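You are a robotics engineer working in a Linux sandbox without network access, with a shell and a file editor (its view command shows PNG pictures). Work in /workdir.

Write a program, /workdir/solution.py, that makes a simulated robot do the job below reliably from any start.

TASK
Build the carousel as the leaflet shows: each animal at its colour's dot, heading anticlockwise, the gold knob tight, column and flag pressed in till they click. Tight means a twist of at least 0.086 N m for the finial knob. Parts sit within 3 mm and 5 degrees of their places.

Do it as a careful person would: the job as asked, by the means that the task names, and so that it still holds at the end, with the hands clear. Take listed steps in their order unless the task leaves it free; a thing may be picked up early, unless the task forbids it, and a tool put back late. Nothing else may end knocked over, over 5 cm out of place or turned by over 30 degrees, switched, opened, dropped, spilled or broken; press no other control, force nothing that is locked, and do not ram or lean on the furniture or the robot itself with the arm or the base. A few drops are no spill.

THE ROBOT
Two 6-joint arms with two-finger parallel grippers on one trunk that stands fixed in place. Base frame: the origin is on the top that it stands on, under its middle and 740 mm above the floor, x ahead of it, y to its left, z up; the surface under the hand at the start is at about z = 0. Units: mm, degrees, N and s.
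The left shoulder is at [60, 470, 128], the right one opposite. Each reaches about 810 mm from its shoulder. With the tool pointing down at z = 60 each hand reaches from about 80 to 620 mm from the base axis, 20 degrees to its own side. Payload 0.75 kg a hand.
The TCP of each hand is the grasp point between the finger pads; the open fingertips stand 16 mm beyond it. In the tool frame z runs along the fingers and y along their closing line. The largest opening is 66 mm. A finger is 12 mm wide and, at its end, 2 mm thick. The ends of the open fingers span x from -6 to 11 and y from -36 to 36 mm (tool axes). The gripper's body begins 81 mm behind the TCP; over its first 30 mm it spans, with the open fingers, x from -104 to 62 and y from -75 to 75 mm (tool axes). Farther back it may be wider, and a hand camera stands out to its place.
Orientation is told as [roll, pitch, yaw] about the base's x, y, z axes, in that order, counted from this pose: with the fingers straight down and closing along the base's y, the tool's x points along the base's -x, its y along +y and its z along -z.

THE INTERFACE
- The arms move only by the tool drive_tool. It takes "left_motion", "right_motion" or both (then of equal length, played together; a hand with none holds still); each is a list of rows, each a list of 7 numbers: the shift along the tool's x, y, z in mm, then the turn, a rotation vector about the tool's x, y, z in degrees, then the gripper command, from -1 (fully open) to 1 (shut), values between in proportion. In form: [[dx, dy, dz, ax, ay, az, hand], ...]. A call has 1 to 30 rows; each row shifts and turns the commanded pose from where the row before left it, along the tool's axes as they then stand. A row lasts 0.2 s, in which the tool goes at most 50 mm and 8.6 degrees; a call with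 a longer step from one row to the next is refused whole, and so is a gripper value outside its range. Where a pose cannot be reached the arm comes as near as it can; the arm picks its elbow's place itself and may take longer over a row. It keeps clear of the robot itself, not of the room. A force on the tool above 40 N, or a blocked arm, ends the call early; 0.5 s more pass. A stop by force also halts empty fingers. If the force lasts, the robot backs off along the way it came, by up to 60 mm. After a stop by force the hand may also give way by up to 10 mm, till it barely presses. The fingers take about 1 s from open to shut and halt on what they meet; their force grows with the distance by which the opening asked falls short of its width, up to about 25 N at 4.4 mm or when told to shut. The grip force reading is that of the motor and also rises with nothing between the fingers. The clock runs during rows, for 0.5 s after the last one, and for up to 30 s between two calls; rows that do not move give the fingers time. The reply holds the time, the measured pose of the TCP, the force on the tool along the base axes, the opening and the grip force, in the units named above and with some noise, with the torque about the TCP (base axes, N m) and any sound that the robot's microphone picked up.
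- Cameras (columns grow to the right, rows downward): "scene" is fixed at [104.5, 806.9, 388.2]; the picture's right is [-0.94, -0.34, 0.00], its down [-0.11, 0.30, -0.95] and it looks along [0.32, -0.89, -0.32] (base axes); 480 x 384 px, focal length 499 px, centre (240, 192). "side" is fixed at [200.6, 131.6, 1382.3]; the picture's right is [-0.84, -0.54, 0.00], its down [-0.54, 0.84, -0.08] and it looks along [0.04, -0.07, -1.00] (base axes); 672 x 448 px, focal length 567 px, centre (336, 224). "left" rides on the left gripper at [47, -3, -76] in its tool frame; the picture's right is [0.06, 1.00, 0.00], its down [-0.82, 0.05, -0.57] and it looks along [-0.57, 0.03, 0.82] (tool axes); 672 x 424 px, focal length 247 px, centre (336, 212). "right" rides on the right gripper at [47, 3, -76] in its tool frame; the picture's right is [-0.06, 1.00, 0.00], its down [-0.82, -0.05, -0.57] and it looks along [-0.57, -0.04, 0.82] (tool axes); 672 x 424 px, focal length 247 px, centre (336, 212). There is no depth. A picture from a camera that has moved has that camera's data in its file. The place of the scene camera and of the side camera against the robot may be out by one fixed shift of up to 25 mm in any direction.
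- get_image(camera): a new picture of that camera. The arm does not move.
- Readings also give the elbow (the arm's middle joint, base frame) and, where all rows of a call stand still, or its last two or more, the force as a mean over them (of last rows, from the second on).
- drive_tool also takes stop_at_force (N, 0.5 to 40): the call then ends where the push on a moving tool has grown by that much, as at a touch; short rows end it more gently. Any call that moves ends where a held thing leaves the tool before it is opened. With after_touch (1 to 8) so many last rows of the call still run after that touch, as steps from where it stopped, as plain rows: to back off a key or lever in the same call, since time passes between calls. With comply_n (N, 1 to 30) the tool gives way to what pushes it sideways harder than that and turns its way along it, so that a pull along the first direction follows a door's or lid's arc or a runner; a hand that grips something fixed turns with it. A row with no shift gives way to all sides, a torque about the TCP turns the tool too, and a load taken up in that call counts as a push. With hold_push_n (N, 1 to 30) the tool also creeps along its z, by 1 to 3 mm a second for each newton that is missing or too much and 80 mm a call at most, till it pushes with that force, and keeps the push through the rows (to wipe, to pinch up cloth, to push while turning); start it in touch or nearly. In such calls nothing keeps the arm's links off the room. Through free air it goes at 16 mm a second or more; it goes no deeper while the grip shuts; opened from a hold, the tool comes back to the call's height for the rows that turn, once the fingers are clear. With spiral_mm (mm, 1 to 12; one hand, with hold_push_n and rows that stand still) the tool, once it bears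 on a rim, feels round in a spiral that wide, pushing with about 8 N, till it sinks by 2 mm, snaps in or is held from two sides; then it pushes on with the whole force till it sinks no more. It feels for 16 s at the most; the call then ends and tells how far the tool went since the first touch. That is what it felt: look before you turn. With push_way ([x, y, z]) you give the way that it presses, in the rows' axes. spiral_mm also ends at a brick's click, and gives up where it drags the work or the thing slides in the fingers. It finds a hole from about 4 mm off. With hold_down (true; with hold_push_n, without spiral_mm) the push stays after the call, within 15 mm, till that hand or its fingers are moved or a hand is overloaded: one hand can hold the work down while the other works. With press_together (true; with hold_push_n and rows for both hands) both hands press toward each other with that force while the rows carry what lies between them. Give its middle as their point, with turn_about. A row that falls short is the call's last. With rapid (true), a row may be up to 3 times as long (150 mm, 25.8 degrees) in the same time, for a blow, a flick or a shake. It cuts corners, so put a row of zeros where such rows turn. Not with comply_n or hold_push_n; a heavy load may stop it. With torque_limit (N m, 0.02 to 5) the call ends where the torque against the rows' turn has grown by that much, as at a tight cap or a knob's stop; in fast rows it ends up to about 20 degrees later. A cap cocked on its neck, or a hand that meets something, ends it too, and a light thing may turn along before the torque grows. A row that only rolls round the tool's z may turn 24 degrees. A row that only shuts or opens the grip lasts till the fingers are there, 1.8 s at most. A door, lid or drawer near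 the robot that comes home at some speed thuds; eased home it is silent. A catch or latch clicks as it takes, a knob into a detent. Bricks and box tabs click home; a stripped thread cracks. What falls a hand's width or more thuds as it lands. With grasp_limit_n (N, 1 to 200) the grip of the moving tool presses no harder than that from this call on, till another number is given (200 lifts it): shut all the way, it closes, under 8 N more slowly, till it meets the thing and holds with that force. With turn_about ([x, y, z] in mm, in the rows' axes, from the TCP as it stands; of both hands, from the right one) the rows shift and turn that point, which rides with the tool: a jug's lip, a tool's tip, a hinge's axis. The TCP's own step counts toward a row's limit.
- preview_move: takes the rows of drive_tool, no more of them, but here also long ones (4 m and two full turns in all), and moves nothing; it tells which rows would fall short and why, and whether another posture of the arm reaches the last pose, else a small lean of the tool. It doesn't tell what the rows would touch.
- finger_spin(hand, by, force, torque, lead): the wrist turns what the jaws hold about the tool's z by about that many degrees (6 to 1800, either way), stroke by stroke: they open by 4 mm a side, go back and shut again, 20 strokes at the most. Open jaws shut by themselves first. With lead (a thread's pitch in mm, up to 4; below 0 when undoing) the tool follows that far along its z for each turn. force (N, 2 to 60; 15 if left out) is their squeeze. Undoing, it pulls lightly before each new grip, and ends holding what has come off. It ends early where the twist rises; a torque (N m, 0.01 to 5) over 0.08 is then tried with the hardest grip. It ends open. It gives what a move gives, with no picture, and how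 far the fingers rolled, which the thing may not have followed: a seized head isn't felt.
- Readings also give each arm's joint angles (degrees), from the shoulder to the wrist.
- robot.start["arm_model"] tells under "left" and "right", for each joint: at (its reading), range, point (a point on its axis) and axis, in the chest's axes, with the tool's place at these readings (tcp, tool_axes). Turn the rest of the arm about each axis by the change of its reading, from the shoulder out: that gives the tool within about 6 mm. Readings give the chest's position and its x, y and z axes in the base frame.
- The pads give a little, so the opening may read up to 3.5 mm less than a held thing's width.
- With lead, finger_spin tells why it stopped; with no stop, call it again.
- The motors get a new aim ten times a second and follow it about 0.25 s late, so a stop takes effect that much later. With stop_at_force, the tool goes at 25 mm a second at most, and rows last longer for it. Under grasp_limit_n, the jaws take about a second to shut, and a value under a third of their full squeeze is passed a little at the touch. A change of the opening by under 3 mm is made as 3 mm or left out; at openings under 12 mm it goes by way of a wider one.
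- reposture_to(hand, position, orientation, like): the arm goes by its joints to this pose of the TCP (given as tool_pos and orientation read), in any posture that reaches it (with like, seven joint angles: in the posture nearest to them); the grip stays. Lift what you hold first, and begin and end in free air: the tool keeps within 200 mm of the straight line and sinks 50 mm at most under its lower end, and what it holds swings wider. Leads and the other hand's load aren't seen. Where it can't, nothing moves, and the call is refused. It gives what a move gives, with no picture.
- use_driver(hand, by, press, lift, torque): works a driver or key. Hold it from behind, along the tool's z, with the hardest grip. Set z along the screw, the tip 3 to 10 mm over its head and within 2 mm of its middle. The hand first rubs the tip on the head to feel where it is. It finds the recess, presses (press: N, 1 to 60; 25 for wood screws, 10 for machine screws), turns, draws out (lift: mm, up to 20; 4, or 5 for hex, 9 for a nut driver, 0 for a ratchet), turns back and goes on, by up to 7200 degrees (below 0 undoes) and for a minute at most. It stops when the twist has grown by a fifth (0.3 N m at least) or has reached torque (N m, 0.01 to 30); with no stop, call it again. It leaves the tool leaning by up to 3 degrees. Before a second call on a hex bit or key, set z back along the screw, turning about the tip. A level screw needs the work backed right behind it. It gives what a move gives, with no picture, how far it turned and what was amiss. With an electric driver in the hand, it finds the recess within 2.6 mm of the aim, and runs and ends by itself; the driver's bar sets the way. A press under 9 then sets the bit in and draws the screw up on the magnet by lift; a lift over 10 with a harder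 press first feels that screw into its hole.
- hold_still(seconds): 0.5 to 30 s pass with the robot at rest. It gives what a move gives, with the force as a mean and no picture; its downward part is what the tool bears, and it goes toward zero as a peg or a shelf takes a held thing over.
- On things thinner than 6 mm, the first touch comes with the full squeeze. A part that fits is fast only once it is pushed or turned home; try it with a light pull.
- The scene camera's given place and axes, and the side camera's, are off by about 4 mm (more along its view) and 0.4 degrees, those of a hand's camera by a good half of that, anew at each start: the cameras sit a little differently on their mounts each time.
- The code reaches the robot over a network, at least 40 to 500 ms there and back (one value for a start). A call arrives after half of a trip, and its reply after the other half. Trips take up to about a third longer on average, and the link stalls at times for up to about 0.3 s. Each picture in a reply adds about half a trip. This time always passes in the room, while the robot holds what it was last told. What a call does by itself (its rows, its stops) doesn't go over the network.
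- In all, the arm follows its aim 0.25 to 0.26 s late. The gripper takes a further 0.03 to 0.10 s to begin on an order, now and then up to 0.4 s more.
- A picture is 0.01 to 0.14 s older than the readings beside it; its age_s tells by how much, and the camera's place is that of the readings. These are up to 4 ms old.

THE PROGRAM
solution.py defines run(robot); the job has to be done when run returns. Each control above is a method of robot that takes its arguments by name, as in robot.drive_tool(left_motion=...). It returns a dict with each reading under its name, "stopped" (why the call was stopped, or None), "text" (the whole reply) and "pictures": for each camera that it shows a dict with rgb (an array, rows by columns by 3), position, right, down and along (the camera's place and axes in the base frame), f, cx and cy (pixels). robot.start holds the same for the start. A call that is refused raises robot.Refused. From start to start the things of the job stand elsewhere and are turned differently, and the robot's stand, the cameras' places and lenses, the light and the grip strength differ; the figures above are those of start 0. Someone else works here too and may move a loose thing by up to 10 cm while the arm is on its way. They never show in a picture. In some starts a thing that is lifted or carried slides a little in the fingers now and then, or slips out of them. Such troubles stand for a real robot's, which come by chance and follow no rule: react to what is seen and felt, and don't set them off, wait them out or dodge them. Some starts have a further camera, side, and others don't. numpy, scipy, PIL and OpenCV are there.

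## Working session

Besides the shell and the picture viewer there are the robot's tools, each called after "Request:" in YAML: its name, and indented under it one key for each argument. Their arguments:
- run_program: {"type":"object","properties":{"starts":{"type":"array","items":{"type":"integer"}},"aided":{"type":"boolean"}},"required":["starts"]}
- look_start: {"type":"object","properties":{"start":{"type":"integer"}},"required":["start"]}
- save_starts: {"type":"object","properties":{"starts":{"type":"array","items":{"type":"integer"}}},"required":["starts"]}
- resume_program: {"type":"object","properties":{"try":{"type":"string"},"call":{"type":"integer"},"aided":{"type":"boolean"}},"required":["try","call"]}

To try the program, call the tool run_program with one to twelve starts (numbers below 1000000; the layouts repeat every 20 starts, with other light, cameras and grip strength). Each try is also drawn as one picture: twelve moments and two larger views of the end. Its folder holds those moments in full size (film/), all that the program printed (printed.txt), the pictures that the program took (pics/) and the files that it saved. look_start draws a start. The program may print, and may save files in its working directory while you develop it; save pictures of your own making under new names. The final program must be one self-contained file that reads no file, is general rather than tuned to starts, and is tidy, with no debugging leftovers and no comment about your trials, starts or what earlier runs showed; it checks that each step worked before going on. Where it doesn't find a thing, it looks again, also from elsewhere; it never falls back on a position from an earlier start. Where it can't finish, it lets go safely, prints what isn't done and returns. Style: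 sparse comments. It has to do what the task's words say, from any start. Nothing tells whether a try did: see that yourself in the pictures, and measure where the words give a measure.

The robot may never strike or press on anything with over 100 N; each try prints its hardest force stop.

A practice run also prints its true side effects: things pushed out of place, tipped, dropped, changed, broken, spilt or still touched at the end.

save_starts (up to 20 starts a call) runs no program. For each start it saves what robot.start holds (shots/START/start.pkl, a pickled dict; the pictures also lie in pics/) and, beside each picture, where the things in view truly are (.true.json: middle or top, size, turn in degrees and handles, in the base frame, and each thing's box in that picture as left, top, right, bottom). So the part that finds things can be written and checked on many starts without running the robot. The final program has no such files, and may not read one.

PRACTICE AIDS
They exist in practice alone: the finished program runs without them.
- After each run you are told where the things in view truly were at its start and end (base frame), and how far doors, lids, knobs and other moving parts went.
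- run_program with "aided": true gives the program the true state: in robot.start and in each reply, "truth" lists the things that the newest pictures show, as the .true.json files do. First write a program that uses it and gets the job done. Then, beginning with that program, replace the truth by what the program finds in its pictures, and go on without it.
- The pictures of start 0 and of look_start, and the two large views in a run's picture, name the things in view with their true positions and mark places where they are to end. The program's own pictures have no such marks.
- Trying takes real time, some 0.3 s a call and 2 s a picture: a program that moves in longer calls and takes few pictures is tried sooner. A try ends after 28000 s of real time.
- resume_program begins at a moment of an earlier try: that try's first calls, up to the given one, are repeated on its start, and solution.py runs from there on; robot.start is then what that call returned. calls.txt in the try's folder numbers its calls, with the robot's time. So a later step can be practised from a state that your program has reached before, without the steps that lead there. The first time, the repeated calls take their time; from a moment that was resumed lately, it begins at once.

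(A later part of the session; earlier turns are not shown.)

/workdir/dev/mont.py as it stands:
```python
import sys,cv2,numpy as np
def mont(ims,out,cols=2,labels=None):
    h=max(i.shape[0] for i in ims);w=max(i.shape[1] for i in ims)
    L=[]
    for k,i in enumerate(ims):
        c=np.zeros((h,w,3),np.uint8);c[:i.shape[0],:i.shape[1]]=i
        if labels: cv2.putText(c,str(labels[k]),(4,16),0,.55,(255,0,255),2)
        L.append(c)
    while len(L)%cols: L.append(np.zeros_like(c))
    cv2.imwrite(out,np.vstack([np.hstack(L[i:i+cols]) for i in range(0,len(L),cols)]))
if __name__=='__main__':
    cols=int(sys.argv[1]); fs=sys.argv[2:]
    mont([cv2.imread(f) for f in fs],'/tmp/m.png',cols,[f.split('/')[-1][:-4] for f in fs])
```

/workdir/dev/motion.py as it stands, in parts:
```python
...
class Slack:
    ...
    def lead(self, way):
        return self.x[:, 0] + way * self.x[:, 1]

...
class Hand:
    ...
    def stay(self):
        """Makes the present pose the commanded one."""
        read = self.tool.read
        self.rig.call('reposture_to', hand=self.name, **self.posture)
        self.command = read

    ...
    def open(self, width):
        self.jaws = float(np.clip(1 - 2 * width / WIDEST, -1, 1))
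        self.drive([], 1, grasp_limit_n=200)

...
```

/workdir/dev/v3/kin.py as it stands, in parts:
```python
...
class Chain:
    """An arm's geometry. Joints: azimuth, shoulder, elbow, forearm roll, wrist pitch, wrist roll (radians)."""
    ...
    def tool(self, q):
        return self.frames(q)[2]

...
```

```bash
cd /workdir/dev && cat > cy.py <<'E'
import pickle,sys,numpy as np,re
for r in sys.argv[1:]:
    L=pickle.load(open('../runs/%s/log.pkl'%r,'rb')); last=None; print('==',r)
    cps=[(int(l.split()[2]),' '.join(l.split()[3:5])) for l in open('../runs/%s/out.txt'%r) if l.startswith('== checkpoint') and ('canopy' in l or 'knob' in l or 'flag' in l)]
    n0=cps[0][0] if cps else 1e9
    for l in L:
        if l['n']<n0: continue
        T={}
        for t in l['rep'].get('truth',[]): T.setdefault(t['name'].split()[-1],[]).append(t)
        if 'canopy' not in T or 'plinth' not in T: continue
        p=T['plinth'][0]; c=T['canopy'][0]
        s='canopy dyaw %d z %d'%((c['yaw']-p['yaw']+45)%90-45,c['centre'][2])+' plinth %s %d'%(p['centre'][:2],p['yaw'])+' knob %s'%([(t['centre'][2],t['yaw']) for t in T.get('knob',[]) if t['centre'][2]>100])
        tl=[t['tilt'] for t in T.get('pole',[])]
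        if s!=last: print(l['n'],s,'poles',tl,[c[1] for c in cps if c[0]<=l['n']][-1])
        last=s
E
python3 cy.py 017_start108 017_start109 017_start111 017_start112 017_start113 017_start114 017_start117 | grep -v 'hover canopy'
```

```text
== 017_start108
1145 canopy dyaw -5 z 145 plinth [353.0, 14.0] 85 knob [] poles [3, 3, 3, 3] in canopy
1150 canopy dyaw -4 z 145 plinth [353.0, 14.0] 85 knob [] poles [2, 3, 3, 2] in canopy
1164 canopy dyaw -4 z 145 plinth [353.0, 14.0] 85 knob [(201.0, -63.0)] poles [2, 3, 3, 2] done canopy
1167 canopy dyaw -4 z 145 plinth [353.0, 14.0] 85 knob [(188.0, -63.0)] poles [2, 3, 3, 2] done canopy
1170 canopy dyaw -4 z 145 plinth [353.0, 14.0] 85 knob [(191.0, -63.0)] poles [2, 3, 3, 2] done canopy
1192 canopy dyaw -3 z 145 plinth [353.0, 14.0] 84 knob [(183.0, -62.0)] poles [2, 2, 3, 2] in knob
1230 canopy dyaw -4 z 145 plinth [353.0, 14.0] 84 knob [(182.0, 24.0)] poles [3, 2, 3, 3] in knob
1256 canopy dyaw -4 z 145 plinth [353.0, 14.0] 84 knob [(180.0, 101.0)] poles [3, 3, 3, 3] in knob
1291 canopy dyaw -4 z 145 plinth [352.0, 14.0] 84 knob [(179.0, -170.0)] poles [2, 2, 3, 3] in knob
1305 canopy dyaw 4 z 145 plinth [352.0, 14.0] 84 knob [(179.0, -170.0)] poles [3, 3, 3, 2] in knob
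1341 canopy dyaw -5 z 145 plinth [353.0, 14.0] 84 knob [(177.0, -66.0)] poles [3, 3, 3, 4] done knob
1388 canopy dyaw -4 z 145 plinth [353.0, 14.0] 84 knob [(177.0, -66.0)] poles [3, 2, 3, 3] in flag
== 017_start109
917 canopy dyaw 0 z 145 plinth [339.0, 35.0] 36 knob [] poles [0, 0, 0, 0] in canopy
922 canopy dyaw 0 z 145 plinth [339.0, 34.0] 36 knob [] poles [0, 0, 0, 0] in canopy
938 canopy dyaw 0 z 145 plinth [339.0, 34.0] 36 knob [(198.0, -52.0)] poles [0, 0, 0, 0] done canopy
942 canopy dyaw 0 z 145 plinth [339.0, 34.0] 36 knob [(188.0, -51.0)] poles [0, 0, 0, 0] done canopy
945 canopy dyaw 0 z 145 plinth [339.0, 34.0] 36 knob [(191.0, -51.0)] poles [0, 0, 0, 0] done canopy
965 canopy dyaw 0 z 145 plinth [338.0, 34.0] 36 knob [(200.0, -50.0)] poles [0, 0, 0, 0] hover knob
968 canopy dyaw 0 z 145 plinth [338.0, 34.0] 36 knob [(198.0, -50.0)] poles [0, 0, 0, 0] hover knob
980 canopy dyaw 1 z 145 plinth [338.0, 34.0] 36 knob [(183.0, -50.0)] poles [0, 0, 0, 0] in knob
1014 canopy dyaw 1 z 145 plinth [338.0, 34.0] 36 knob [(182.0, 58.0)] poles [0, 0, 0, 0] in knob
1040 canopy dyaw 1 z 145 plinth [338.0, 34.0] 36 knob [(180.0, 149.0)] poles [0, 0, 0, 0] in knob
1068 canopy dyaw 1 z 145 plinth [337.0, 35.0] 36 knob [(179.0, -120.0)] poles [0, 0, 0, 0] in knob
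1097 canopy dyaw 1 z 145 plinth [337.0, 35.0] 36 knob [(177.0, -30.0)] poles [0, 0, 0, 0] in knob
1121 canopy dyaw 0 z 145 plinth [337.0, 35.0] 36 knob [(177.0, -51.0)] poles [0, 0, 0, 0] done knob
== 017_start111
1140 canopy dyaw -1 z 145 plinth [201.0, 92.0] -99 knob [] poles [0, 0, 0, 0] in canopy
1162 canopy dyaw -1 z 145 plinth [201.0, 92.0] -99 knob [(202.0, 64.0)] poles [0, 0, 0, 0] done canopy
1165 canopy dyaw -1 z 145 plinth [201.0, 92.0] -99 knob [(190.0, 64.0)] poles [0, 0, 0, 0] done canopy
1168 canopy dyaw -1 z 145 plinth [201.0, 92.0] -99 knob [(191.0, 64.0)] poles [0, 0, 0, 0] done canopy
1189 canopy dyaw -1 z 145 plinth [201.0, 91.0] -99 knob [(183.0, 63.0)] poles [0, 0, 0, 0] in knob
1194 canopy dyaw -1 z 145 plinth [201.0, 91.0] -99 knob [(183.0, 62.0)] poles [0, 0, 0, 0] in knob
1230 canopy dyaw 0 z 145 plinth [200.0, 92.0] -100 knob [(182.0, 148.0)] poles [0, 0, 0, 0] in knob
1255 canopy dyaw 0 z 145 plinth [200.0, 93.0] -100 knob [(180.0, -130.0)] poles [0, 0, 0, 0] in knob
1287 canopy dyaw 0 z 145 plinth [200.0, 92.0] -100 knob [(178.0, -49.0)] poles [0, 0, 0, 0] in knob
1323 canopy dyaw 0 z 145 plinth [200.0, 92.0] -100 knob [(177.0, 63.0)] poles [0, 0, 0, 0] done knob
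== 017_start112
1540 canopy dyaw 0 z 145 plinth [321.0, 7.0] 176 knob [] poles [0, 0, 0, 0] in canopy
1571 canopy dyaw 0 z 145 plinth [321.0, 7.0] 176 knob [(203.0, -155.0)] poles [0, 0, 0, 0] done canopy
1575 canopy dyaw 0 z 145 plinth [321.0, 7.0] 176 knob [(192.0, -155.0)] poles [0, 0, 0, 0] done canopy
1578 canopy dyaw 0 z 145 plinth [321.0, 7.0] 176 knob [(188.0, -155.0)] poles [0, 0, 0, 0] done canopy
1587 canopy dyaw 0 z 145 plinth [322.0, 7.0] 176 knob [(183.0, -154.0)] poles [0, 0, 0, 0] in knob
1592 canopy dyaw 0 z 145 plinth [322.0, 7.0] 176 knob [(183.0, -153.0)] poles [0, 0, 0, 0] in knob
1623 canopy dyaw -4 z 145 plinth [322.0, 6.0] 176 knob [(182.0, -41.0)] poles [2, 2, 3, 2] in knob
1633 canopy dyaw -3 z 145 plinth [322.0, 6.0] 176 knob [(182.0, -41.0)] poles [2, 1, 2, 2] in knob
1666 canopy dyaw -3 z 145 plinth [322.0, 6.0] 176 knob [(180.0, 49.0)] poles [2, 1, 2, 2] in knob
1703 canopy dyaw -4 z 145 plinth [322.0, 6.0] 175 knob [(179.0, -101.0)] poles [3, 2, 3, 3] in knob
1753 canopy dyaw -5 z 145 plinth [323.0, 5.0] 175 knob [(178.0, 6.0)] poles [3, 3, 3, 3] in knob
1768 canopy dyaw 4 z 145 plinth [324.0, 5.0] 175 knob [(178.0, 6.0)] poles [2, 2, 2, 3] in knob
1811 canopy dyaw -4 z 145 plinth [323.0, 5.0] 175 knob [(177.0, -163.0)] poles [3, 3, 2, 2] done knob
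== 017_start113
764 canopy dyaw 0 z 145 plinth [320.0, -37.0] -174 knob [] poles [0, 0, 0, 0] in canopy
783 canopy dyaw 0 z 145 plinth [320.0, -37.0] -174 knob [(200.0, -163.0)] poles [0, 0, 0, 0] done canopy
786 canopy dyaw 0 z 145 plinth [320.0, -37.0] -174 knob [(188.0, -163.0)] poles [0, 0, 0, 0] done canopy
789 canopy dyaw 0 z 145 plinth [320.0, -37.0] -174 knob [(190.0, -163.0)] poles [0, 0, 0, 0] done canopy
802 canopy dyaw 0 z 145 plinth [320.0, -37.0] -174 knob [(200.0, -163.0)] poles [0, 0, 0, 0] hover knob
805 canopy dyaw 0 z 145 plinth [320.0, -37.0] -174 knob [(192.0, -163.0)] poles [0, 0, 0, 0] hover knob
806 canopy dyaw 0 z 145 plinth [320.0, -37.0] -174 knob [(193.0, -163.0)] poles [0, 0, 0, 0] hover knob
825 canopy dyaw 0 z 145 plinth [318.0, -38.0] -174 knob [(183.0, -164.0)] poles [0, 0, 0, 0] in knob
863 canopy dyaw 0 z 145 plinth [318.0, -38.0] -174 knob [(182.0, -70.0)] poles [0, 0, 0, 0] in knob
893 canopy dyaw 0 z 145 plinth [319.0, -39.0] -174 knob [(180.0, 35.0)] poles [0, 0, 0, 0] in knob
923 canopy dyaw 0 z 145 plinth [319.0, -39.0] -174 knob [(179.0, 125.0)] poles [0, 0, 0, 0] in knob
953 canopy dyaw -4 z 145 plinth [319.0, -39.0] -174 knob [(177.0, -144.0)] poles [3, 3, 2, 3] in knob
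970 canopy dyaw -5 z 145 plinth [319.0, -40.0] -174 knob [(177.0, -170.0)] poles [3, 3, 2, 3] done knob
== 017_start114
694 canopy dyaw 0 z 145 plinth [349.0, 40.0] 151 knob [] poles [0, 0, 0, 0] in canopy
715 canopy dyaw 0 z 145 plinth [349.0, 40.0] 151 knob [(201.0, -56.0)] poles [0, 0, 0, 0] done canopy
718 canopy dyaw 0 z 145 plinth [349.0, 40.0] 151 knob [(188.0, -56.0)] poles [0, 0, 0, 0] done canopy
719 canopy dyaw 0 z 145 plinth [349.0, 40.0] 151 knob [(187.0, -56.0)] poles [0, 0, 0, 0] done canopy
721 canopy dyaw 0 z 145 plinth [349.0, 40.0] 151 knob [(188.0, -56.0)] poles [0, 0, 0, 0] done canopy
730 canopy dyaw 0 z 145 plinth [349.0, 40.0] 151 knob [(192.0, -56.0)] poles [0, 0, 0, 0] hover knob
733 canopy dyaw 0 z 145 plinth [349.0, 40.0] 151 knob [(200.0, -56.0)] poles [0, 0, 0, 0] hover knob
764 canopy dyaw 0 z 145 plinth [348.0, 38.0] 151 knob [(183.0, -54.0)] poles [0, 0, 0, 0] in knob
801 canopy dyaw 0 z 145 plinth [348.0, 38.0] 151 knob [(182.0, 56.0)] poles [0, 0, 0, 0] in knob
837 canopy dyaw -3 z 145 plinth [347.0, 38.0] 151 knob [(180.0, 150.0)] poles [2, 2, 2, 2] in knob
870 canopy dyaw -3 z 145 plinth [347.0, 38.0] 151 knob [(179.0, -122.0)] poles [2, 2, 2, 3] in knob
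899 canopy dyaw -4 z 145 plinth [347.0, 38.0] 151 knob [(177.0, -33.0)] poles [2, 2, 3, 3] in knob
945 canopy dyaw -4 z 145 plinth [347.0, 38.0] 151 knob [(177.0, -61.0)] poles [3, 3, 3, 3] done knob
== 017_start117
1383 canopy dyaw 1 z 145 plinth [353.0, -13.0] 28 knob [] poles [0, 0, 0, 0] in canopy
1402 canopy dyaw 1 z 145 plinth [353.0, -13.0] 28 knob [(199.0, 170.0)] poles [0, 0, 0, 0] done canopy
1405 canopy dyaw 1 z 145 plinth [353.0, -13.0] 28 knob [(190.0, 170.0)] poles [0, 0, 0, 0] done canopy
1408 canopy dyaw 1 z 145 plinth [353.0, -13.0] 28 knob [(189.0, 170.0)] poles [0, 0, 0, 0] done canopy
1423 canopy dyaw 1 z 145 plinth [352.0, -14.0] 28 knob [(183.0, 170.0)] poles [0, 0, 0, 0] in knob
1468 canopy dyaw -5 z 145 plinth [352.0, -12.0] 28 knob [(182.0, -99.0)] poles [3, 3, 3, 3] in knob
1491 canopy dyaw -4 z 145 plinth [352.0, -12.0] 28 knob [(181.0, 100.0)] poles [3, 3, 3, 2] in knob
1529 canopy dyaw -5 z 145 plinth [352.0, -13.0] 28 knob [(179.0, -168.0)] poles [3, 3, 3, 2] in knob
1545 canopy dyaw 4 z 145 plinth [352.0, -13.0] 28 knob [(179.0, -168.0)] poles [3, 3, 2, 3] in knob
1596 canopy dyaw -4 z 145 plinth [340.0, 13.0] 29 knob [(178.0, 16.0)] poles [2, 3, 3, 2] in knob
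1654 canopy dyaw -5 z 145 plinth [339.0, 13.0] 28 knob [(177.0, 151.0)] poles [3, 4, 3, 4] done knob
```

```bash
cd /workdir
cd runs; for r in 017_start108 017_start113 017_start109; do echo == $r; sed -n '/^stance/,/done knob/p' $r/out.txt | grep -B3 opening | grep -v '^--' | cut -c1-60 | paste - - - - ; done; echo; sed -n '/plan canopy.*held/,/done canopy/p' 017_start108/out.txt | cut -c1-150 | tail -70
```

```text
== 017_start108
   .   2.5 r -0.7 t  0.6 F 3.9	   .   2.6 r -0.7 t  0.4 F 2.9	   .  -0.3 r -0.2 t  0.2 F 3.6	   opening 29.2
   .   2.6 r  0.3 t  0.3 F 3.0	   .   0.4 r  0.1 t  0.4 F 3.9	   .   0.4 r  0.4 t  0.5 F 2.9	   opening 29.2
   .   0.5 r  0.5 t -0.2 F 3.8	   .   0.7 r  0.6 t  0.2 F 2.2	   .  -1.7 r -0.0 t  0.4 F 4.3	   opening 27.4
   .   0.9 r  0.0 t -0.1 F 3.7	   .   0.6 r -0.1 t -0.0 F 4.0	   .  -1.0 r -0.0 t  0.1 F 2.9	   opening 32.6
   .   2.7 r -0.3 t -0.5 F 3.0	   .   0.4 r -0.9 t -0.4 F 3.4	   .  -1.3 r  0.1 t -0.7 F 3.5	   opening 27.4
== 017_start113
   .   0.9 r -0.6 t  0.1 F 1.5	   .   0.7 r -0.5 t  0.1 F 3.0	   .   0.1 r -0.7 t -0.0 F 3.4	   opening 29.4
   .   3.1 r -0.3 t -0.0 F 2.9	   .   0.7 r  0.1 t -0.0 F 3.4	   .  -0.6 r -0.1 t -0.1 F 2.8	   opening 29.0
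   .   1.6 r  0.4 t  0.6 F 2.8	   .   0.8 r  0.4 t  0.3 F 3.7	   .  -0.2 r  0.6 t  0.3 F 3.1	   opening 27.4
   .   1.8 r  0.0 t  0.4 F 3.0	   .   1.8 r -0.2 t  0.5 F 3.2	   .  -0.3 r  0.1 t  0.5 F 3.1	   opening 27.4
   .   3.5 r -0.2 t -0.2 F 3.1	   .   2.6 r -0.1 t -0.0 F 3.3	   .   0.4 r -0.0 t -0.1 F 3.5	   opening 27.1
== 017_start109
stance left 0.0	   .   0.2 r -0.5 t -0.1 F 3.4	   opening 28.9	   .   2.0 r -0.4 t -0.5 F 3.6
   .   1.1 r -0.0 t -0.3 F 4.1	   .  -0.6 r  0.2 t -0.1 F 3.2	   opening 27.3	   .   4.6 r -0.4 t -0.2 F 3.2
   .   4.5 r -0.6 t -0.2 F 4.3	   .  -0.3 r  0.3 t -0.3 F 3.6	   opening 27.6	   .   2.3 r  0.1 t -0.5 F 4.2
   .   0.9 r  0.1 t -0.1 F 3.2	   .  -0.1 r  0.3 t  0.9 F 2.6	   opening 27.6	   .   1.2 r -0.4 t  0.1 F 3.1
   .   0.8 r -0.8 t -0.0 F 3.5	   .  -1.6 r -0.4 t  0.3 F 2.9	   opening 27.8	

plan canopy right held True [356.09  14.76 126.08] lean 20 t=1648
     see #1106 r canopy True 461 0.97 [ 0.03  0.05 -0.04] [ 0.15 -0.15 -0.07] chi 0 
   vantage 70 [ -5.  27. 237.  19.  -8.] 0.48
     see #1110 l plinth True 59 0.71 [ 0.01 -0.01 -0.01] [ 0. -0.  0.] chi 2 
     see #1110 l canopy True 359 0.87 [0.46 0.38 0.15] [-0.   -0.11 -0.07] chi 9 
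     see #1110 r canopy True 460 0.94 [-0.   -0.01 -0.02] [ 0.01 -0.   -0.02] chi 0 
   misfit [ 0.54  1.56 55.99] [-0.69  0.4  -0.1 ]
     see #1113 l plinth True 59 0.71 [-0.   -0.01 -0.  ] [0. 0. 0.] chi 1 
     see #1113 l canopy True 364 0.86 [0.1  0.1  0.08] [ 0.01 -0.03 -0.02] chi 3 
     see #1113 r canopy True 463 0.95 [-0.   -0.   -0.01] [-0.   -0.   -0.01] chi 0 
   misfit [-0.59  1.33 50.9 ] [-0.76  0.53  0.21]
== checkpoint 1113 hover canopy t=1673 real 2262
   .  -0.7 r -0.8 t -1.2 F 2.1
   .  -2.4 r  0.2 t -0.2 F 0.9
   .  -3.6 r  0.5 t -0.2 F 1.2
   .  -3.4 r  0.5 t -0.0 F -0.2
   .  -3.1 r  0.2 t -0.2 F 0.3
   .  -5.7 r  0.1 t  0.1 F 1.1
   .  -5.7 r -0.4 t  0.2 F 1.1
   .  -7.5 r -0.5 t  0.1 F 1.9
   . -10.9 r -0.0 t  0.1 F 1.3
   . -11.6 r -0.3 t  0.2 F 1.5
   . -15.5 r -0.2 t  0.3 F 1.3
   . -17.7 r  0.4 t  0.3 F 0.6
   . -17.6 r  0.0 t  0.3 F 0.6
   . -21.1 r  0.3 t  0.2 F 0.8
   . -23.8 r  0.3 t  0.6 F 0.3
   . -25.5 r  0.2 t  0.3 F 0.4
   . -27.4 r  0.1 t  0.5 F 1.1
   . -29.7 r  0.1 t  0.2 F 1.2
   . -32.7 r  0.2 t  0.3 F 0.1
   . -35.4 r  0.5 t  0.1 F -0.1
   . -36.6 r  0.2 t  0.2 F 0.7
   . -40.4 r  0.4 t  0.2 F -0.6
   . -41.5 r  0.3 t  0.3 F 0.0
   . -43.2 r  0.2 t  0.1 F -0.1
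   . -45.4 r  0.3 t  0.1 F 0.5
   . -47.0 r  0.7 t  0.0 F 0.6
   . -50.5 r  0.7 t  0.2 F 0.4
   . -51.5 r  0.8 t  0.2 F 0.2
== checkpoint 1139 in canopy t=1702 real 2300
   p   0.1 [0.21 0.76] [ 0.55 -0.58  0.37] [4.7 8.2 0.2]
   p  -0.3 [0.25 0.74] [ 0.3  -0.41  0.41] [3.6 6.4 2.2]
   p  -0.6 [0.82 1.14] [ 0.28 -0.28  0.47] [ 0.5  1.7 -1.9]
   p  -0.3 [1.27 1.56] [ 0.44 -0.4   0.45] [2.5 2.3 0.1]
   P  -0.7 [2.9 3.8 8.2]
     see #1146 l plinth True 28 0.64 [-0.3   0.04 -0.  ] [-0.    0.    0.24] chi 0 
     see #1146 l canopy True 418 0.83 [0.77 1.98 0.27] [ 0.59 -0.3  -4.25] chi 15 
     see #1146 r canopy True 459 0.94 [-0.08 -0.53 -0.22] [-0.06  0.01 -0.13] chi 5 
   misfit [-0.61  0.24 -0.26] [ 0.03 -0.09 -4.96]
     see #1151 l plinth True 31 0.55 [-0.04  0.04 -0.  ] [0.   0.   0.08] chi 1 
     see #1151 l canopy True 456 0.81 [-0.27  0.33  0.12] [ 0.05 -0.15 -3.96] chi 22 
   misfit [-0.29  0.02 -0.03] [ 0.05 -0.11 -3.37]
== checkpoint 1151 done canopy t=1714 real 2335
```

```bash
cd /workdir/dev && python3 - <<'E'
from task import *
import pickle
np.set_printoptions(suppress=True,linewidth=170,precision=1)
st=pickle.load(open('../shots/0/start.pkl','rb'))
ch={h:Chain(st['arm_model'][h],np.array(st['chest position'])) for h in('left','right')}
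for r,a,b in (('017_start108',1196,1342),('017_start113',826,970)):
    C=pickle.load(open('../runs/%s/calls.pkl'%r,'rb')); print(r)
    for n,h,cq,q,F,Tq,ok in C:
        if a<=n<=b:
            T=ch[h].tool(q); K=ch[h].tool(cq)
            if r.endswith('108') and 1216<n<1300 or r.endswith('113') and 920<n<956: print(n,h[0],T[:3,3],'cmd-read',K[:3,3]-T[:3,3],'roll %.0f'%np.degrees(q[5]),F)
E
```

```text
017_start108
1217 l [355.5  14.8 180.4] cmd-read [ 0.3 -0.2  8.7] roll 5 [ 1.2 -1.2  5.9]
1218 l [355.5  14.6 180.2] cmd-read [ 0.3 -0.   8.8] roll 25 [0.2 0.5 1.8]
1219 l [355.5  14.7 180.3] cmd-read [ 0.3 -0.1  8.6] roll 45 [ 0.3 -0.8  4.6]
1220 l [355.3  14.4 180.5] cmd-read [0.6 0.2 8.3] roll 65 [ 0.  -1.5  2.4]
1221 l [355.2  14.5 180.6] cmd-read [0.7 0.1 8.1] roll 86 [-6.8  9.2  0.1]
1222 l [355.2  14.5 180.5] cmd-read [0.7 0.1 8.1] roll 105 [-5.3  5.5 -0.1]
1223 l [355.1  14.6 180.5] cmd-read [ 0.8 -0.   8. ] roll 125 [-5.7  6.8  0.8]
1224 l [355.2  14.7 180.4] cmd-read [ 0.7 -0.1  8. ] roll 135 [-6.2  8.1  0. ]
1226 l [355.1  14.7 180.4] cmd-read [ 0.1  0.  -0. ] roll 135 [-2.2  4.2 -0.7]
1227 l [355.   15.1 197.1] cmd-read [0.8 0.7 7.6] roll 135 [-3.   4.  -0.7]
1229 l [355.6  15.6 195.1] cmd-read [0.2 0.2 9.6] roll -135 [-0.8  0.7 -0.3]
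1231 l [356.3  14.6 192.8] cmd-read [-1.6  3.4 26. ] roll -135 [  7.  -11.6   3.1]
1232 l [356.1  15.1 192. ] cmd-read [-1.2  3.1 25.6] roll -135 [  6.9 -10.8   3. ]
1233 l [356.1  14.9 189.8] cmd-read [-1.1  3.3 26.6] roll -135 [  7.1 -10.9   3.9]
1234 l [355.9  15.2 189.7] cmd-read [-0.6  3.2 25.5] roll -135 [  6.9 -10.1   2.9]
1236 l [355.4  15.5 185.2] cmd-read [ 0.5 -0.3  4.5] roll -135 [-3.5  4.9  0.7]
1237 l [355.5  15.4 185. ] cmd-read [ 0.4 -0.2  4.6] roll -115 [-6.2  8.4  0.6]
1238 l [355.5  14.7 184.1] cmd-read [0.4 0.5 5.4] roll -95 [-4.1  6.6  0. ]
1239 l [355.4  14.6 181.4] cmd-read [0.5 0.6 8. ] roll -75 [ 2.9 -5.5  9.1]
1240 l [355.4  14.6 181.2] cmd-read [0.5 0.6 8.1] roll -55 [ 1.7 -3.8  7. ]
1241 l [355.5  14.6 181. ] cmd-read [0.4 0.6 8.1] roll -35 [ 0.5 -1.9  4.5]
1242 l [355.4  14.8 180.6] cmd-read [0.5 0.4 8.4] roll -15 [ 1.7 -2.3  6.1]
1243 l [355.5  14.8 180.3] cmd-read [0.4 0.4 8.6] roll 5 [ 0.1 -2.   3.8]
1244 l [355.4  14.8 180.3] cmd-read [0.5 0.4 8.5] roll 25 [-0.9  0.5  1.9]
1245 l [355.4  14.7 180.5] cmd-read [0.6 0.5 8.2] roll 45 [-3.3  4.8 -1.3]
1246 l [355.3  14.7 180.6] cmd-read [0.7 0.5 8. ] roll 65 [ 0.2 -2.5  4.8]
1247 l [355.2  14.7 180.5] cmd-read [0.8 0.5 8. ] roll 85 [ 0.9 -2.1  4.3]
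1248 l [355.2  14.7 180.5] cmd-read [0.8 0.4 7.9] roll 105 [-0.6 -1.1  3.5]
1249 l [355.2  14.8 180.4] cmd-read [0.8 0.3 7.9] roll 125 [-0.9 -0.1  2.6]
1250 l [355.2  14.8 180.4] cmd-read [0.8 0.3 7.8] roll 135 [ 0.6 -2.2  4.6]
1252 l [354.9  14.4 180.4] cmd-read [ 0.3  0.4 -0. ] roll 135 [-2.   2.2 -1. ]
1253 l [355.1  15.6 199. ] cmd-read [0.6 0.  7. ] roll 135 [-2.4  3.6 -0.3]
1255 l [355.4  15.  195.3] cmd-read [ 0.3  0.6 10.7] roll -135 [ 1.8 -2.2  0.7]
1257 l [357.   15.7 192.9] cmd-read [-2.4  2.2 26.5] roll -135 [  8.1 -10.7   3.6]
1258 l [356.9  15.5 191.5] cmd-read [-2.9  1.9 26.7] roll -135 [  7.5 -10.4   3.8]
1259 l [356.7  15.3 191.6] cmd-read [-3.   1.7 25.4] roll -135 [  6.3 -10.4   3.7]
1260 l [356.7  15.2 189.5] cmd-read [-3.2  1.6 26.3] roll -135 [  7.8 -11.6   4.8]
1261 l [356.1  15.2 188. ] cmd-read [-2.9  1.3 26.6] roll -135 [  7.3 -11.1   3.8]
1262 l [355.7  15.1 188.2] cmd-read [-2.3  1.4 25.2] roll -135 [ 4.4 -7.   2.2]
1263 l [355.9  14.5 185.8] cmd-read [-2.1  2.  26.4] roll -135 [  6.8 -10.3   4.3]
1265 l [355.7  14.9 180.3] cmd-read [ 0.2 -0.4  5.5] roll -135 [ 2.7 -6.5 12.7]
1266 l [355.5  14.7 180.6] cmd-read [0. 0. 0.] roll -128 [-1.9  4.3 -2.8]
1267 l [355.5  14.8 180.5] cmd-read [-0.  -0.1  0.1] roll -127 [ 2.4 -2.7  1.8]
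1268 l [355.5  14.8 180.5] cmd-read [ 0.  -0.1  0.1] roll -126 [ 1.7 -3.   2.7]
1269 l [355.5  14.8 180.5] cmd-read [-0.  -0.1  0.1] roll -125 [ 2.4 -2.5  3. ]
1270 l [355.5  14.8 180.5] cmd-read [ 0.  -0.1  0.1] roll -125 [ 1.5 -2.2  2.6]
1271 l [355.4  14.8 180.6] cmd-read [ 0.1 -0.1 -0. ] roll -123 [ 1.9 -3.6  3.2]
1272 l [355.4  14.8 180.6] cmd-read [ 0.1 -0.1 -0. ] roll -123 [ 2.  -2.8  2.7]
1273 l [355.3  14.8 180.7] cmd-read [ 0.2 -0.1 -0.2] roll -102 [ 3.1 -4.5  4.8]
1274 l [354.9  15.  180.8] cmd-read [ 0.6 -0.3 -0.4] roll -82 [-3.4  5.  -3.5]
1275 l [354.9  15.2 180.8] cmd-read [ 0.6 -0.5 -0.5] roll -62 [-2.4  4.6 -4.3]
1276 l [354.8  15.3 180.9] cmd-read [ 0.7 -0.6 -0.7] roll -42 [-1.7  2.  -3.1]
1277 l [354.9  15.2 180.9] cmd-read [ 0.6 -0.5 -0.9] roll -22 [-3.9  5.1 -3.9]
1278 l [355.1  15.1 180.8] cmd-read [ 0.4 -0.4 -0.9] roll -2 [ 1.7 -3.1  4.8]
1279 l [355.1  15.1 180.6] cmd-read [ 0.4 -0.4 -0.8] roll 18 [ 2.6 -5.   5.2]
1280 l [355.1  15.2 180.6] cmd-read [ 0.4 -0.5 -0.9] roll 38 [-3.   4.8 -3.4]
1281 l [354.9  15.3 180.7] cmd-read [ 0.7 -0.6 -1.1] roll 58 [ 1.6 -3.3  2.7]
1282 l [354.9  15.2 180.8] cmd-read [ 0.7 -0.5 -1.3] roll 78 [-4.7  5.7 -4. ]
1283 l [354.9  15.2 180.7] cmd-read [ 0.7 -0.5 -1.3] roll 98 [-4.2  4.3 -3.8]
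1284 l [355.   15.2 180.7] cmd-read [ 0.6 -0.5 -1.4] roll 118 [-4.2  5.1 -4.1]
1285 l [355.   15.2 180.6] cmd-read [ 0.6 -0.5 -1.4] roll 135 [-2.9  4.4 -3.8]
1287 l [354.7  15.2 180.6] cmd-read [ 0.3  0.  -0. ] roll 135 [-1.4  2.  -1. ]
1288 l [354.1  15.9 199.3] cmd-read [1.1 0.2 7.7] roll 135 [-6.9  8.4 -4.5]
1290 l [355.1  15.4 198. ] cmd-read [0.1 0.7 9. ] roll -134 [ 2.4 -4.1  2.8]
1292 l [356.1  15.8 193.2] cmd-read [-2.5  2.1 26.2] roll -135 [  7.4 -11.2   2.4]
1293 l [355.9  15.7 192.6] cmd-read [-2.6  1.9 25.6] roll -135 [  6.2 -10.9   3.9]
1294 l [355.8  15.5 191.3] cmd-read [-2.6  1.9 25.7] roll -135 [  6.8 -10.3   4.2]
1295 l [355.7  15.4 189.8] cmd-read [-2.5  2.  26. ] roll -135 [  7.8 -12.1   3.6]
1296 l [355.6  15.4 188.8] cmd-read [-2.4  1.9 25.8] roll -135 [  6.5 -10.7   4.6]
1297 l [355.7  15.3 187. ] cmd-read [-2.5  2.  26.4] roll -135 [  7.4 -10.7   3.7]
1298 l [355.7  15.2 186.7] cmd-read [-2.5  2.  25.5] roll -135 [  7.8 -10.    4. ]
1299 l [355.6  15.2 185.1] cmd-read [-2.4  2.1 25.9] roll -135 [  6.5 -10.9   2.9]
017_start113
922 r [319.3 -39.4 201.2] cmd-read [ 0.2 -0.1  8.2] roll -134 [0.1 0.2 0.3]
924 r [318.9 -41.8 198.3] cmd-read [-0.5 -3.  21.7] roll -136 [5.4 9.3 4.3]
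925 r [319.1 -41.7 198.3] cmd-read [-0.5 -3.1 20.5] roll -136 [4.6 9.2 3.7]
926 r [319.2 -41.5 197.8] cmd-read [-0.4 -3.3 19.8] roll -136 [5.5 9.  2.9]
927 r [319.1 -41.6 196.3] cmd-read [-0.1 -3.4 20.1] roll -136 [5.2 8.3 3.7]
928 r [319.3 -41.5 194.9] cmd-read [-0.1 -3.6 20.3] roll -136 [5.2 8.1 3.5]
929 r [319.8 -41.9 192. ] cmd-read [-0.6 -3.2 22. ] roll -136 [4.7 9.1 3. ]
930 r [320.  -41.8 192. ] cmd-read [-1.3 -3.1 20.8] roll -136 [4.2 8.9 3.2]
931 r [319.8 -42.  189.9] cmd-read [-1.4 -2.7 21.7] roll -136 [5.2 8.6 3.1]
933 r [319.  -41.8 184.6] cmd-read [ 0.8 -0.2  5.3] roll -136 [-4.2 -4.8  0. ]
934 r [319.  -41.8 184.5] cmd-read [ 0.8 -0.2  5.3] roll -116 [-1.9 -2.   0.7]
935 r [319.  -41.9 184.4] cmd-read [ 0.8 -0.1  5.3] roll -96 [-3.5 -4.5  0. ]
936 r [319.  -42.  184.2] cmd-read [0.8 0.  5.4] roll -76 [-5.1 -6.2  0.2]
937 r [318.9 -42.  184.1] cmd-read [0.9 0.  5.4] roll -56 [-0.5 -2.8 -0.1]
938 r [318.9 -41.7 183.7] cmd-read [ 0.9 -0.3  5.6] roll -36 [ 2.   4.1 10.6]
939 r [318.8 -41.7 183.5] cmd-read [ 1.  -0.3  5.7] roll -16 [-1.3 -2.6  1.6]
940 r [318.8 -41.6 183.3] cmd-read [ 1.  -0.4  5.8] roll 4 [2.4 3.4 9.8]
941 r [318.8 -41.6 183.2] cmd-read [ 1.  -0.4  5.8] roll 24 [1.3 2.9 7.5]
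942 r [318.7 -41.5 183.2] cmd-read [ 1.1 -0.5  5.7] roll 44 [-1.7 -0.2  3.1]
943 r [318.6 -41.5 183.2] cmd-read [ 1.2 -0.5  5.6] roll 64 [0.8 2.5 5.3]
944 r [318.6 -41.5 183.3] cmd-read [ 1.2 -0.5  5.4] roll 84 [-0.9 -1.3  1.5]
945 r [318.5 -41.4 183.3] cmd-read [ 1.3 -0.6  5.3] roll 104 [-4.  -5.3 -1.1]
946 r [318.7 -41.1 183.4] cmd-read [ 1.1 -0.9  5.1] roll 124 [-3.6 -4.5 -0.4]
947 r [318.7 -41.2 183.5] cmd-read [ 1.1 -0.8  4.9] roll 135 [-1.9 -1.5  0.1]
949 r [318.5 -40.9 183.5] cmd-read [ 0.2 -0.3  0. ] roll 135 [0.9 0.7 0. ]
950 r [319.1 -40.4 200.4] cmd-read [0.4 0.9 7.4] roll 135 [-5.1 -9.  -5.5]
952 r [320.6 -39.4 200.5] cmd-read [-1.1 -0.1  7.3] roll -134 [-2.5 -3.7 -1.8]
954 r [319.  -41.8 196.7] cmd-read [-1.4 -2.5 21.8] roll -135 [ 5.8 10.5  3.3]
955 r [319.4 -41.7 196.2] cmd-read [-1.5 -2.8 21.1] roll -136 [4.6 9.9 3.5]
```

```bash
cd /workdir/dev
python3 - <<'E'
from task import *
import pickle
np.set_printoptions(suppress=True,linewidth=170,precision=1)
st=pickle.load(open('../shots/17/start.pkl','rb'))
ch={h:Chain(st['arm_model'][h],np.array(st['chest position'])) for h in('left','right')}
C=pickle.load(open('../runs/017_start117/calls.pkl','rb'))
for n,h,cq,q,F,Tq,ok in C:
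    if 1556<=n<=1596 and (n%2 or n<1570):
        T=ch[h].tool(q); K=ch[h].tool(cq)
        print(n,h[0],T[:3,3],K[:3,3]-T[:3,3],np.degrees(q[2:]),F,ok)
E
grep -n '#15[5-9][0-9] \[' ../runs/017_start117/out.txt | cut -c1-220
```

```text
1556 r [353.2 -17.2 196.1] [-2.6 -3.1 25.8] [  25.4    1.7  100.4 -133.5] [6.2 9.4 2.8] True
1557 r [353.  -17.4 195.6] [-3.  -2.6 25.1] [  26.     1.6  100.1 -133.5] [ 6.8 11.   4.2] True
1558 r [352.7 -17.6 193.7] [-3.1 -2.1 25.8] [  26.8    1.7   99.6 -133.5] [7.5 9.1 3.7] True
1559 r [352.1 -17.5 192. ] [-2.7 -2.  26.3] [  27.6    1.7   99.  -133.5] [ 6.2 10.7  3.1] True
1560 r [352.1 -17.4 191.8] [-2.4 -2.  25.3] [  27.8    1.6   98.9 -133.5] [6.2 8.5 3.5] True
1561 r [352.3 -17.  190.5] [-2.5 -2.3 25.4] [  27.9    1.6   98.7 -133.5] [6.3 9.6 2.8] True
1562 r [351.9 -17.5 187.7] [-2.  -1.8 27. ] [  29.1    1.7   97.9 -133.5] [5.8 9.9 2.5] True
1564 r [351.5 -17.  180.3] [ 0.4 -0.5  7.4] [  29.3    1.6   97.9 -133.5] [1.9 2.6 8.4] True
1565 r [351.4 -16.8 180.1] [0. 0. 0.] [  29.7    1.7   97.5 -123.2] [3.5 7.3 7.6] False
1566 r [351.  -17.2 180.5] [ 0.4  0.4 -0.4] [  29.1    1.7   98.2 -123.3] [-5.1 -6.2 -7.8] True
1567 r [351.1 -16.8 180.2] [ 0.3  0.  -0.1] [  29.4    1.8   97.8 -122.6] [4.4 5.5 8.3] True
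1568 r [351.  -16.9 180.1] [ 0.4  0.1 -0. ] [  29.8    1.8   97.5 -121.6] [5.4 7.1 8.8] True
1569 r [350.5 -17.5 180.5] [ 0.9  0.7 -0.4] [  29.9    1.8   97.6 -120.4] [-3.3 -6.  -6.3] True
1571 r [350.4 -17.  180.2] [ 1.   0.2 -0.1] [  29.6    1.7   97.8 -118.5] [4.5 5.  8.1] True
1573 r [356.7 -21.8 179.7] [-5.3  5.   0.2] [ 29.8   1.2  97.8 -78.5] [5.1 0.9 8.4] True
1575 r [353.1 -19.6 180.5] [0. 0. 0.] [ 29.3   1.3  98.3 -37.9] [5.  5.9 8.6] False
1577 r [353.3 -20.2 179.3] [-0.2  0.6  1.2] [ 29.9   1.3  97.9 -36.3] [4.3 5.6 5.2] True
1579 r [353.3 -20.2 179.7] [-0.2  0.6  0.8] [ 29.7   1.3  98.  -34.2] [-4.1 -5.7 -3.4] True
1581 r [353.4 -19.9 184.3] [-0.3  0.3 -3.8] [ 28.9   1.3  98.5 -32.1] [1.6 2.1 2.7] True
1583 r [351.7 -21.4 183. ] [ 1.4  1.8 -2.7] [29.9  1.4 98.3  7.5] [-3.3 -5.8  1. ] True
1585 r [352.  -20.8 185.8] [ 1.1  1.2 -5.7] [29.6  1.4 98.3 47.9] [-1.1 -1.6 -0.1] True
1587 r [351.2 -21.  185.8] [ 1.9  1.4 -6. ] [29.3  1.4 98.7 87.8] [-6.2 -8.  -3.4] True
1589 r [350.8 -20.3 187.1] [ 2.3  0.7 -7.5] [ 29.    1.4  98.9 127.8] [-1.9 -3.7  2.1] True
1593 r [353.5 -20.6 198.2] [ 0.  -0.3  7.3] [ 22.    1.1 103.8 135.2] [-5.3 -8.2 -3.9] True
1595 r [360.6 -22.8 195. ] [-7.1  1.9 10.5] [  22.1    0.6  103.3 -134.4] [6.6 4.7 4.6] True
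1864:   #1565 ['stopped in row 4 (right hand): the torque grew by the amount asked; the commanded pose is now the measured one']
1875:   #1575 ['stopped in row 4 (right hand): the held thing left the tool; the commanded pose is now the measured one']
```

```bash
cd /workdir/dev && cat rend.py off.py | head -50; grep -n "see #.* knob True" ../runs/017_start109/out.txt | head -12 | cut -c1-80
```

```text
"rend.py RUN name n1,n2 [half] : picture beside the believed model"
from off import *
import glob
run=sorted(glob.glob('../runs/%s*'%sys.argv[1]),key=len)[0]; L={l['n']:l for l in pickle.load(open(run+'/log.pkl','rb'))}
K=dict(ANIMALS,plinth=PLINTH,column=COLUMN,canopy=CANOPY,knob=KNOB,flag=FLAG); half=int(sys.argv[4]) if len(sys.argv)>4 else 80
A=[];B=[];lab=[]
for n in map(int,sys.argv[3].split(',')):
    l=L[n]; v=logview(l,run); T=l['things'][sys.argv[2]]; kd=K.get(sys.argv[2],POLE)
    c=np.clip(v.project(apply(T,kd.middle)),half,[672-half,424-half]); g=np.stack(np.meshgrid(*[np.linspace(a-half,a+half,260) for a in c]),-1)
    bodies=[(K.get(k,POLE).pieces,T) for k,T in l['things'].items()]+[(Hand.boxes(round(o)),T) for T,o in l['tools'].values()]
    p=cast(bodies,v.node.T[:3,3],v.rays(g.reshape(-1,2)))[1].reshape(260,260); sh=np.exp(SHADES)-12; sh[HAND]=(90,90,140)
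    A.append((255*(sample(v.rgb,g)/255)**.6).astype(np.uint8)[::-1,::-1,::-1].copy()); B.append(sh[p].astype(np.uint8)[::-1,::-1,::-1].copy()); lab.append(str(n))
mont(A+B,'/tmp/m.png',len(A),lab*2)
"offline helpers"
import pickle,time,sys
from motion import *
from mont import mont
np.set_printoptions(suppress=True,linewidth=170,precision=2)
def read_pose(r,h): return pose(r[h+'_tool_pos'],Rotation.from_euler('xyz',r[h+'_orientation'],degrees=True).as_matrix()@DOWN_POSE)
class Off:
    def __init__(s,start):
        s.b=Belief(); s.tool={};s.cam={};s.M={}
        for h in('left','right'):
            s.tool[h]=Tool(s.b,Chain(start['arm_model'][h],np.array([0,0,128.]))); s.tool[h].set(read_pose(start,h))
            s.M[h]=inv(s.tool[h].read)@picture_pose(start['pictures'][h])
            s.cam[h]=Node(s.b,spread(2.5,.3),s.M[h].copy(),s.tool[h])
        s.shot=Node(s.b,spread(.2,.05)); s.rng=np.random.default_rng(0)
    def view(s,l):
        h=list(l['rep']['pictures'])[0]; p=l['rep']['pictures'][h]
        s.tool[h].set(picture_pose(p)@inv(s.M[h])); s.shot.put(s.cam[h].T,spread(.2,.05),s.cam[h])
        v=View(p,s.shot); v.h=h; v.others=[([block(*b.T.ravel(),HAND) for b in hand_boxes(l['last'][h+'_opening'])[:11]],s.tool[h].T)]
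        return v
    def see(s,v,t,others=[],upd=True):
        f=Fit(v,t.pieces,t.T,s.b.doubt(t,s.shot),v.others+others,s.rng)
        if f.quality>.5 and upd: s.b.update(t,s.shot,f.seen,f.info)
        return f
def draw(v,fs,k=2,gamma=1):
    im=cv2.resize((255*(v.rgb/255)**gamma).astype(np.uint8)[...,::-1],None,fx=k,fy=k,interpolation=cv2.INTER_CUBIC)
    for uv,ok in fs:
        for p,o in zip(uv,ok):
            cv2.circle(im,tuple(np.rint(((p+.5)*k-.5)*16).astype(int)),10,(0,255,0) if o else (255,0,255),-1,cv2.LINE_AA,4)
    return im
def calibrated():
    L=pickle.load(open('../runs/004_start0/log.pkl','rb')); S=pickle.load(open('../shots/0/start.pkl','rb'))
    o=Off(S); pl=Thing(o.b,'plinth',PLINTH); pl.put(pose([298,32,0],rz(169)),spread([.5,.5,.1],[.05,.05,.5]))
    o.log=[]
    for l in L:
        if l['tag']=='img cal':
            v=o.view(l); g=pl.T; t0=time.time(); C=o.shot.T; f=o.see(v,pl); d=between(g,f.T)
            o.log.append((v.h[0],f.count,round(f.quality,2),d[:3].round(2),np.degrees(d[3:]).round(2),round(f.surprise,1),round(time.time()-t0,2)))
54:     see #34 r knob True 62 0.73 [-0.67 -1.44  1.45] [ 0.02 -0.04  1.59] chi 
1120:     see #927 r knob True 113 0.82 [ 0.09 -0.11  0.05] [-0.04  0.    7.03] 
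1121:     see #929 r knob True 126 0.78 [ 0.16 -0.14 -0.39] [ 0.01 -0.09 -4.67] 
1124:     see #936 r knob True 77 0.79 [ 0.11 -1.49  0.45] [-1.38 -0.18 -0.06] c
1126:     see #938 r knob True 76 0.8 [-0.07 -0.18  0.23] [-0.05  0.12 -0.  ] ch
1129:     see #943 l knob True 36 0.53 [-0.01 -0.13  0.23] [ 0.14 -0.   -0.01] c
1130:     see #943 r knob True 74 0.81 [0.03 0.12 0.01] [ 0.04 -0.01  0.  ] chi 
1133:     see #946 l knob True 37 0.46 [-0.03 -0.05  0.09] [ 0.06  0.   -0.  ] c
1134:     see #946 r knob True 74 0.77 [0.01 0.04 0.  ] [ 0.02 -0.01  0.  ] chi 
1156:     see #966 l knob True 35 0.77 [-0.62 -1.3   0.29] [-0.98  0.72 -0.02] c
1157:     see #966 r knob True 74 0.77 [0.41 1.31 0.07] [ 1.5  -0.76 -0.12] chi 
1160:     see #969 l knob True 37 0.78 [-0.05 -0.07  0.09] [0.04 0.06 0.01] chi 
```

```bash
cd /workdir/dev && python3 rend.py 017_start109 knob 929,966,980,1097 40
```

```text
Traceback (most recent call last):
  File "/workdir/dev/rend.py", line 8, in <module>
    l=L[n]; v=logview(l,run); T=l['things'][sys.argv[2]]; kd=K.get(sys.argv[2],POLE)
                                ~^^^^^^^^^^
KeyError: 'things'
```

View /tmp/m.png

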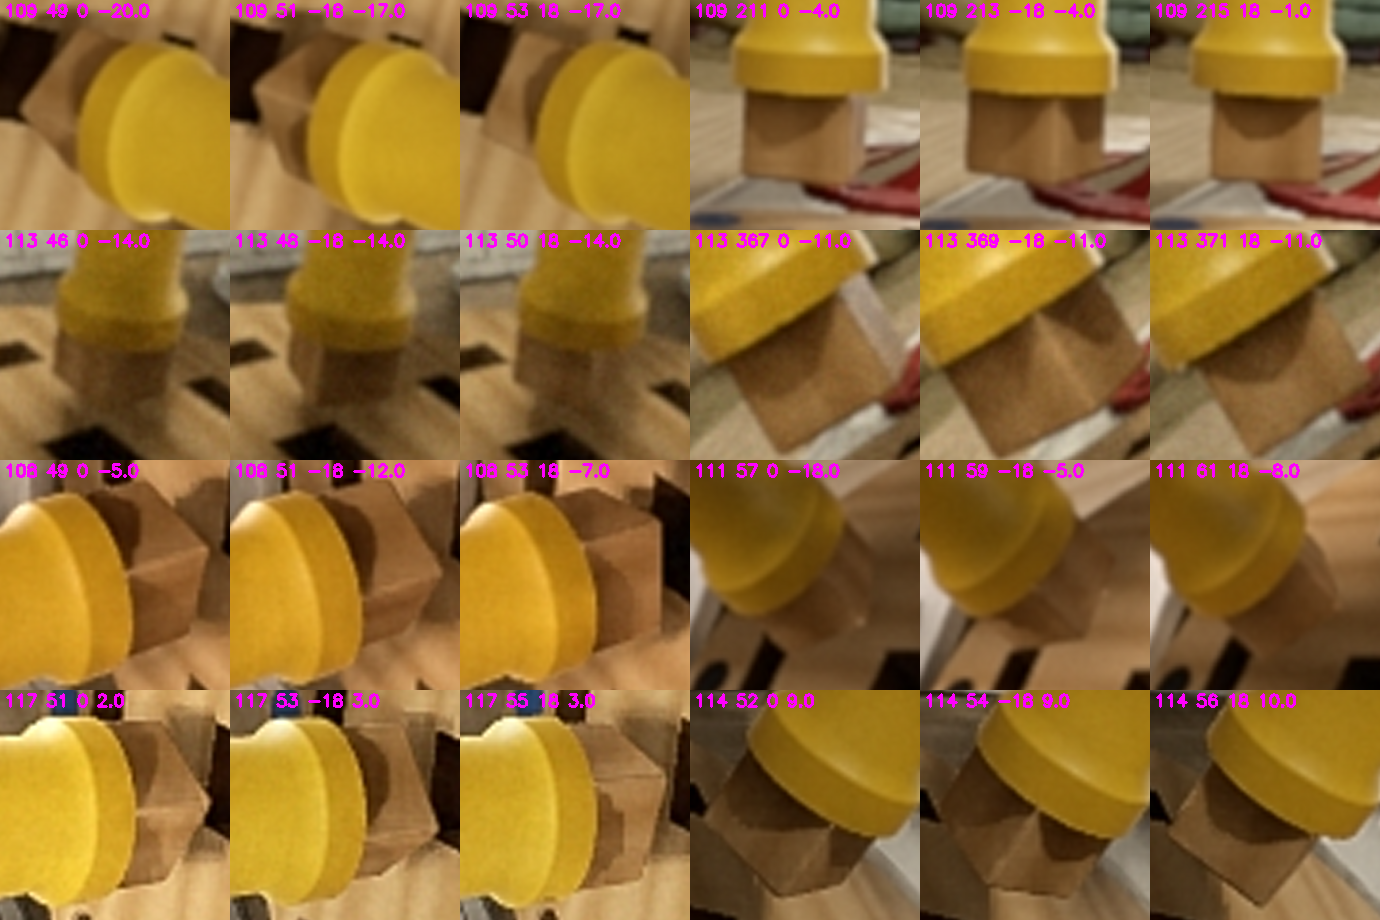

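```bash
cd /workdir/dev && python3 rend.py 017_start109 knob 929,966,969 36
```

```text
(no output)
```

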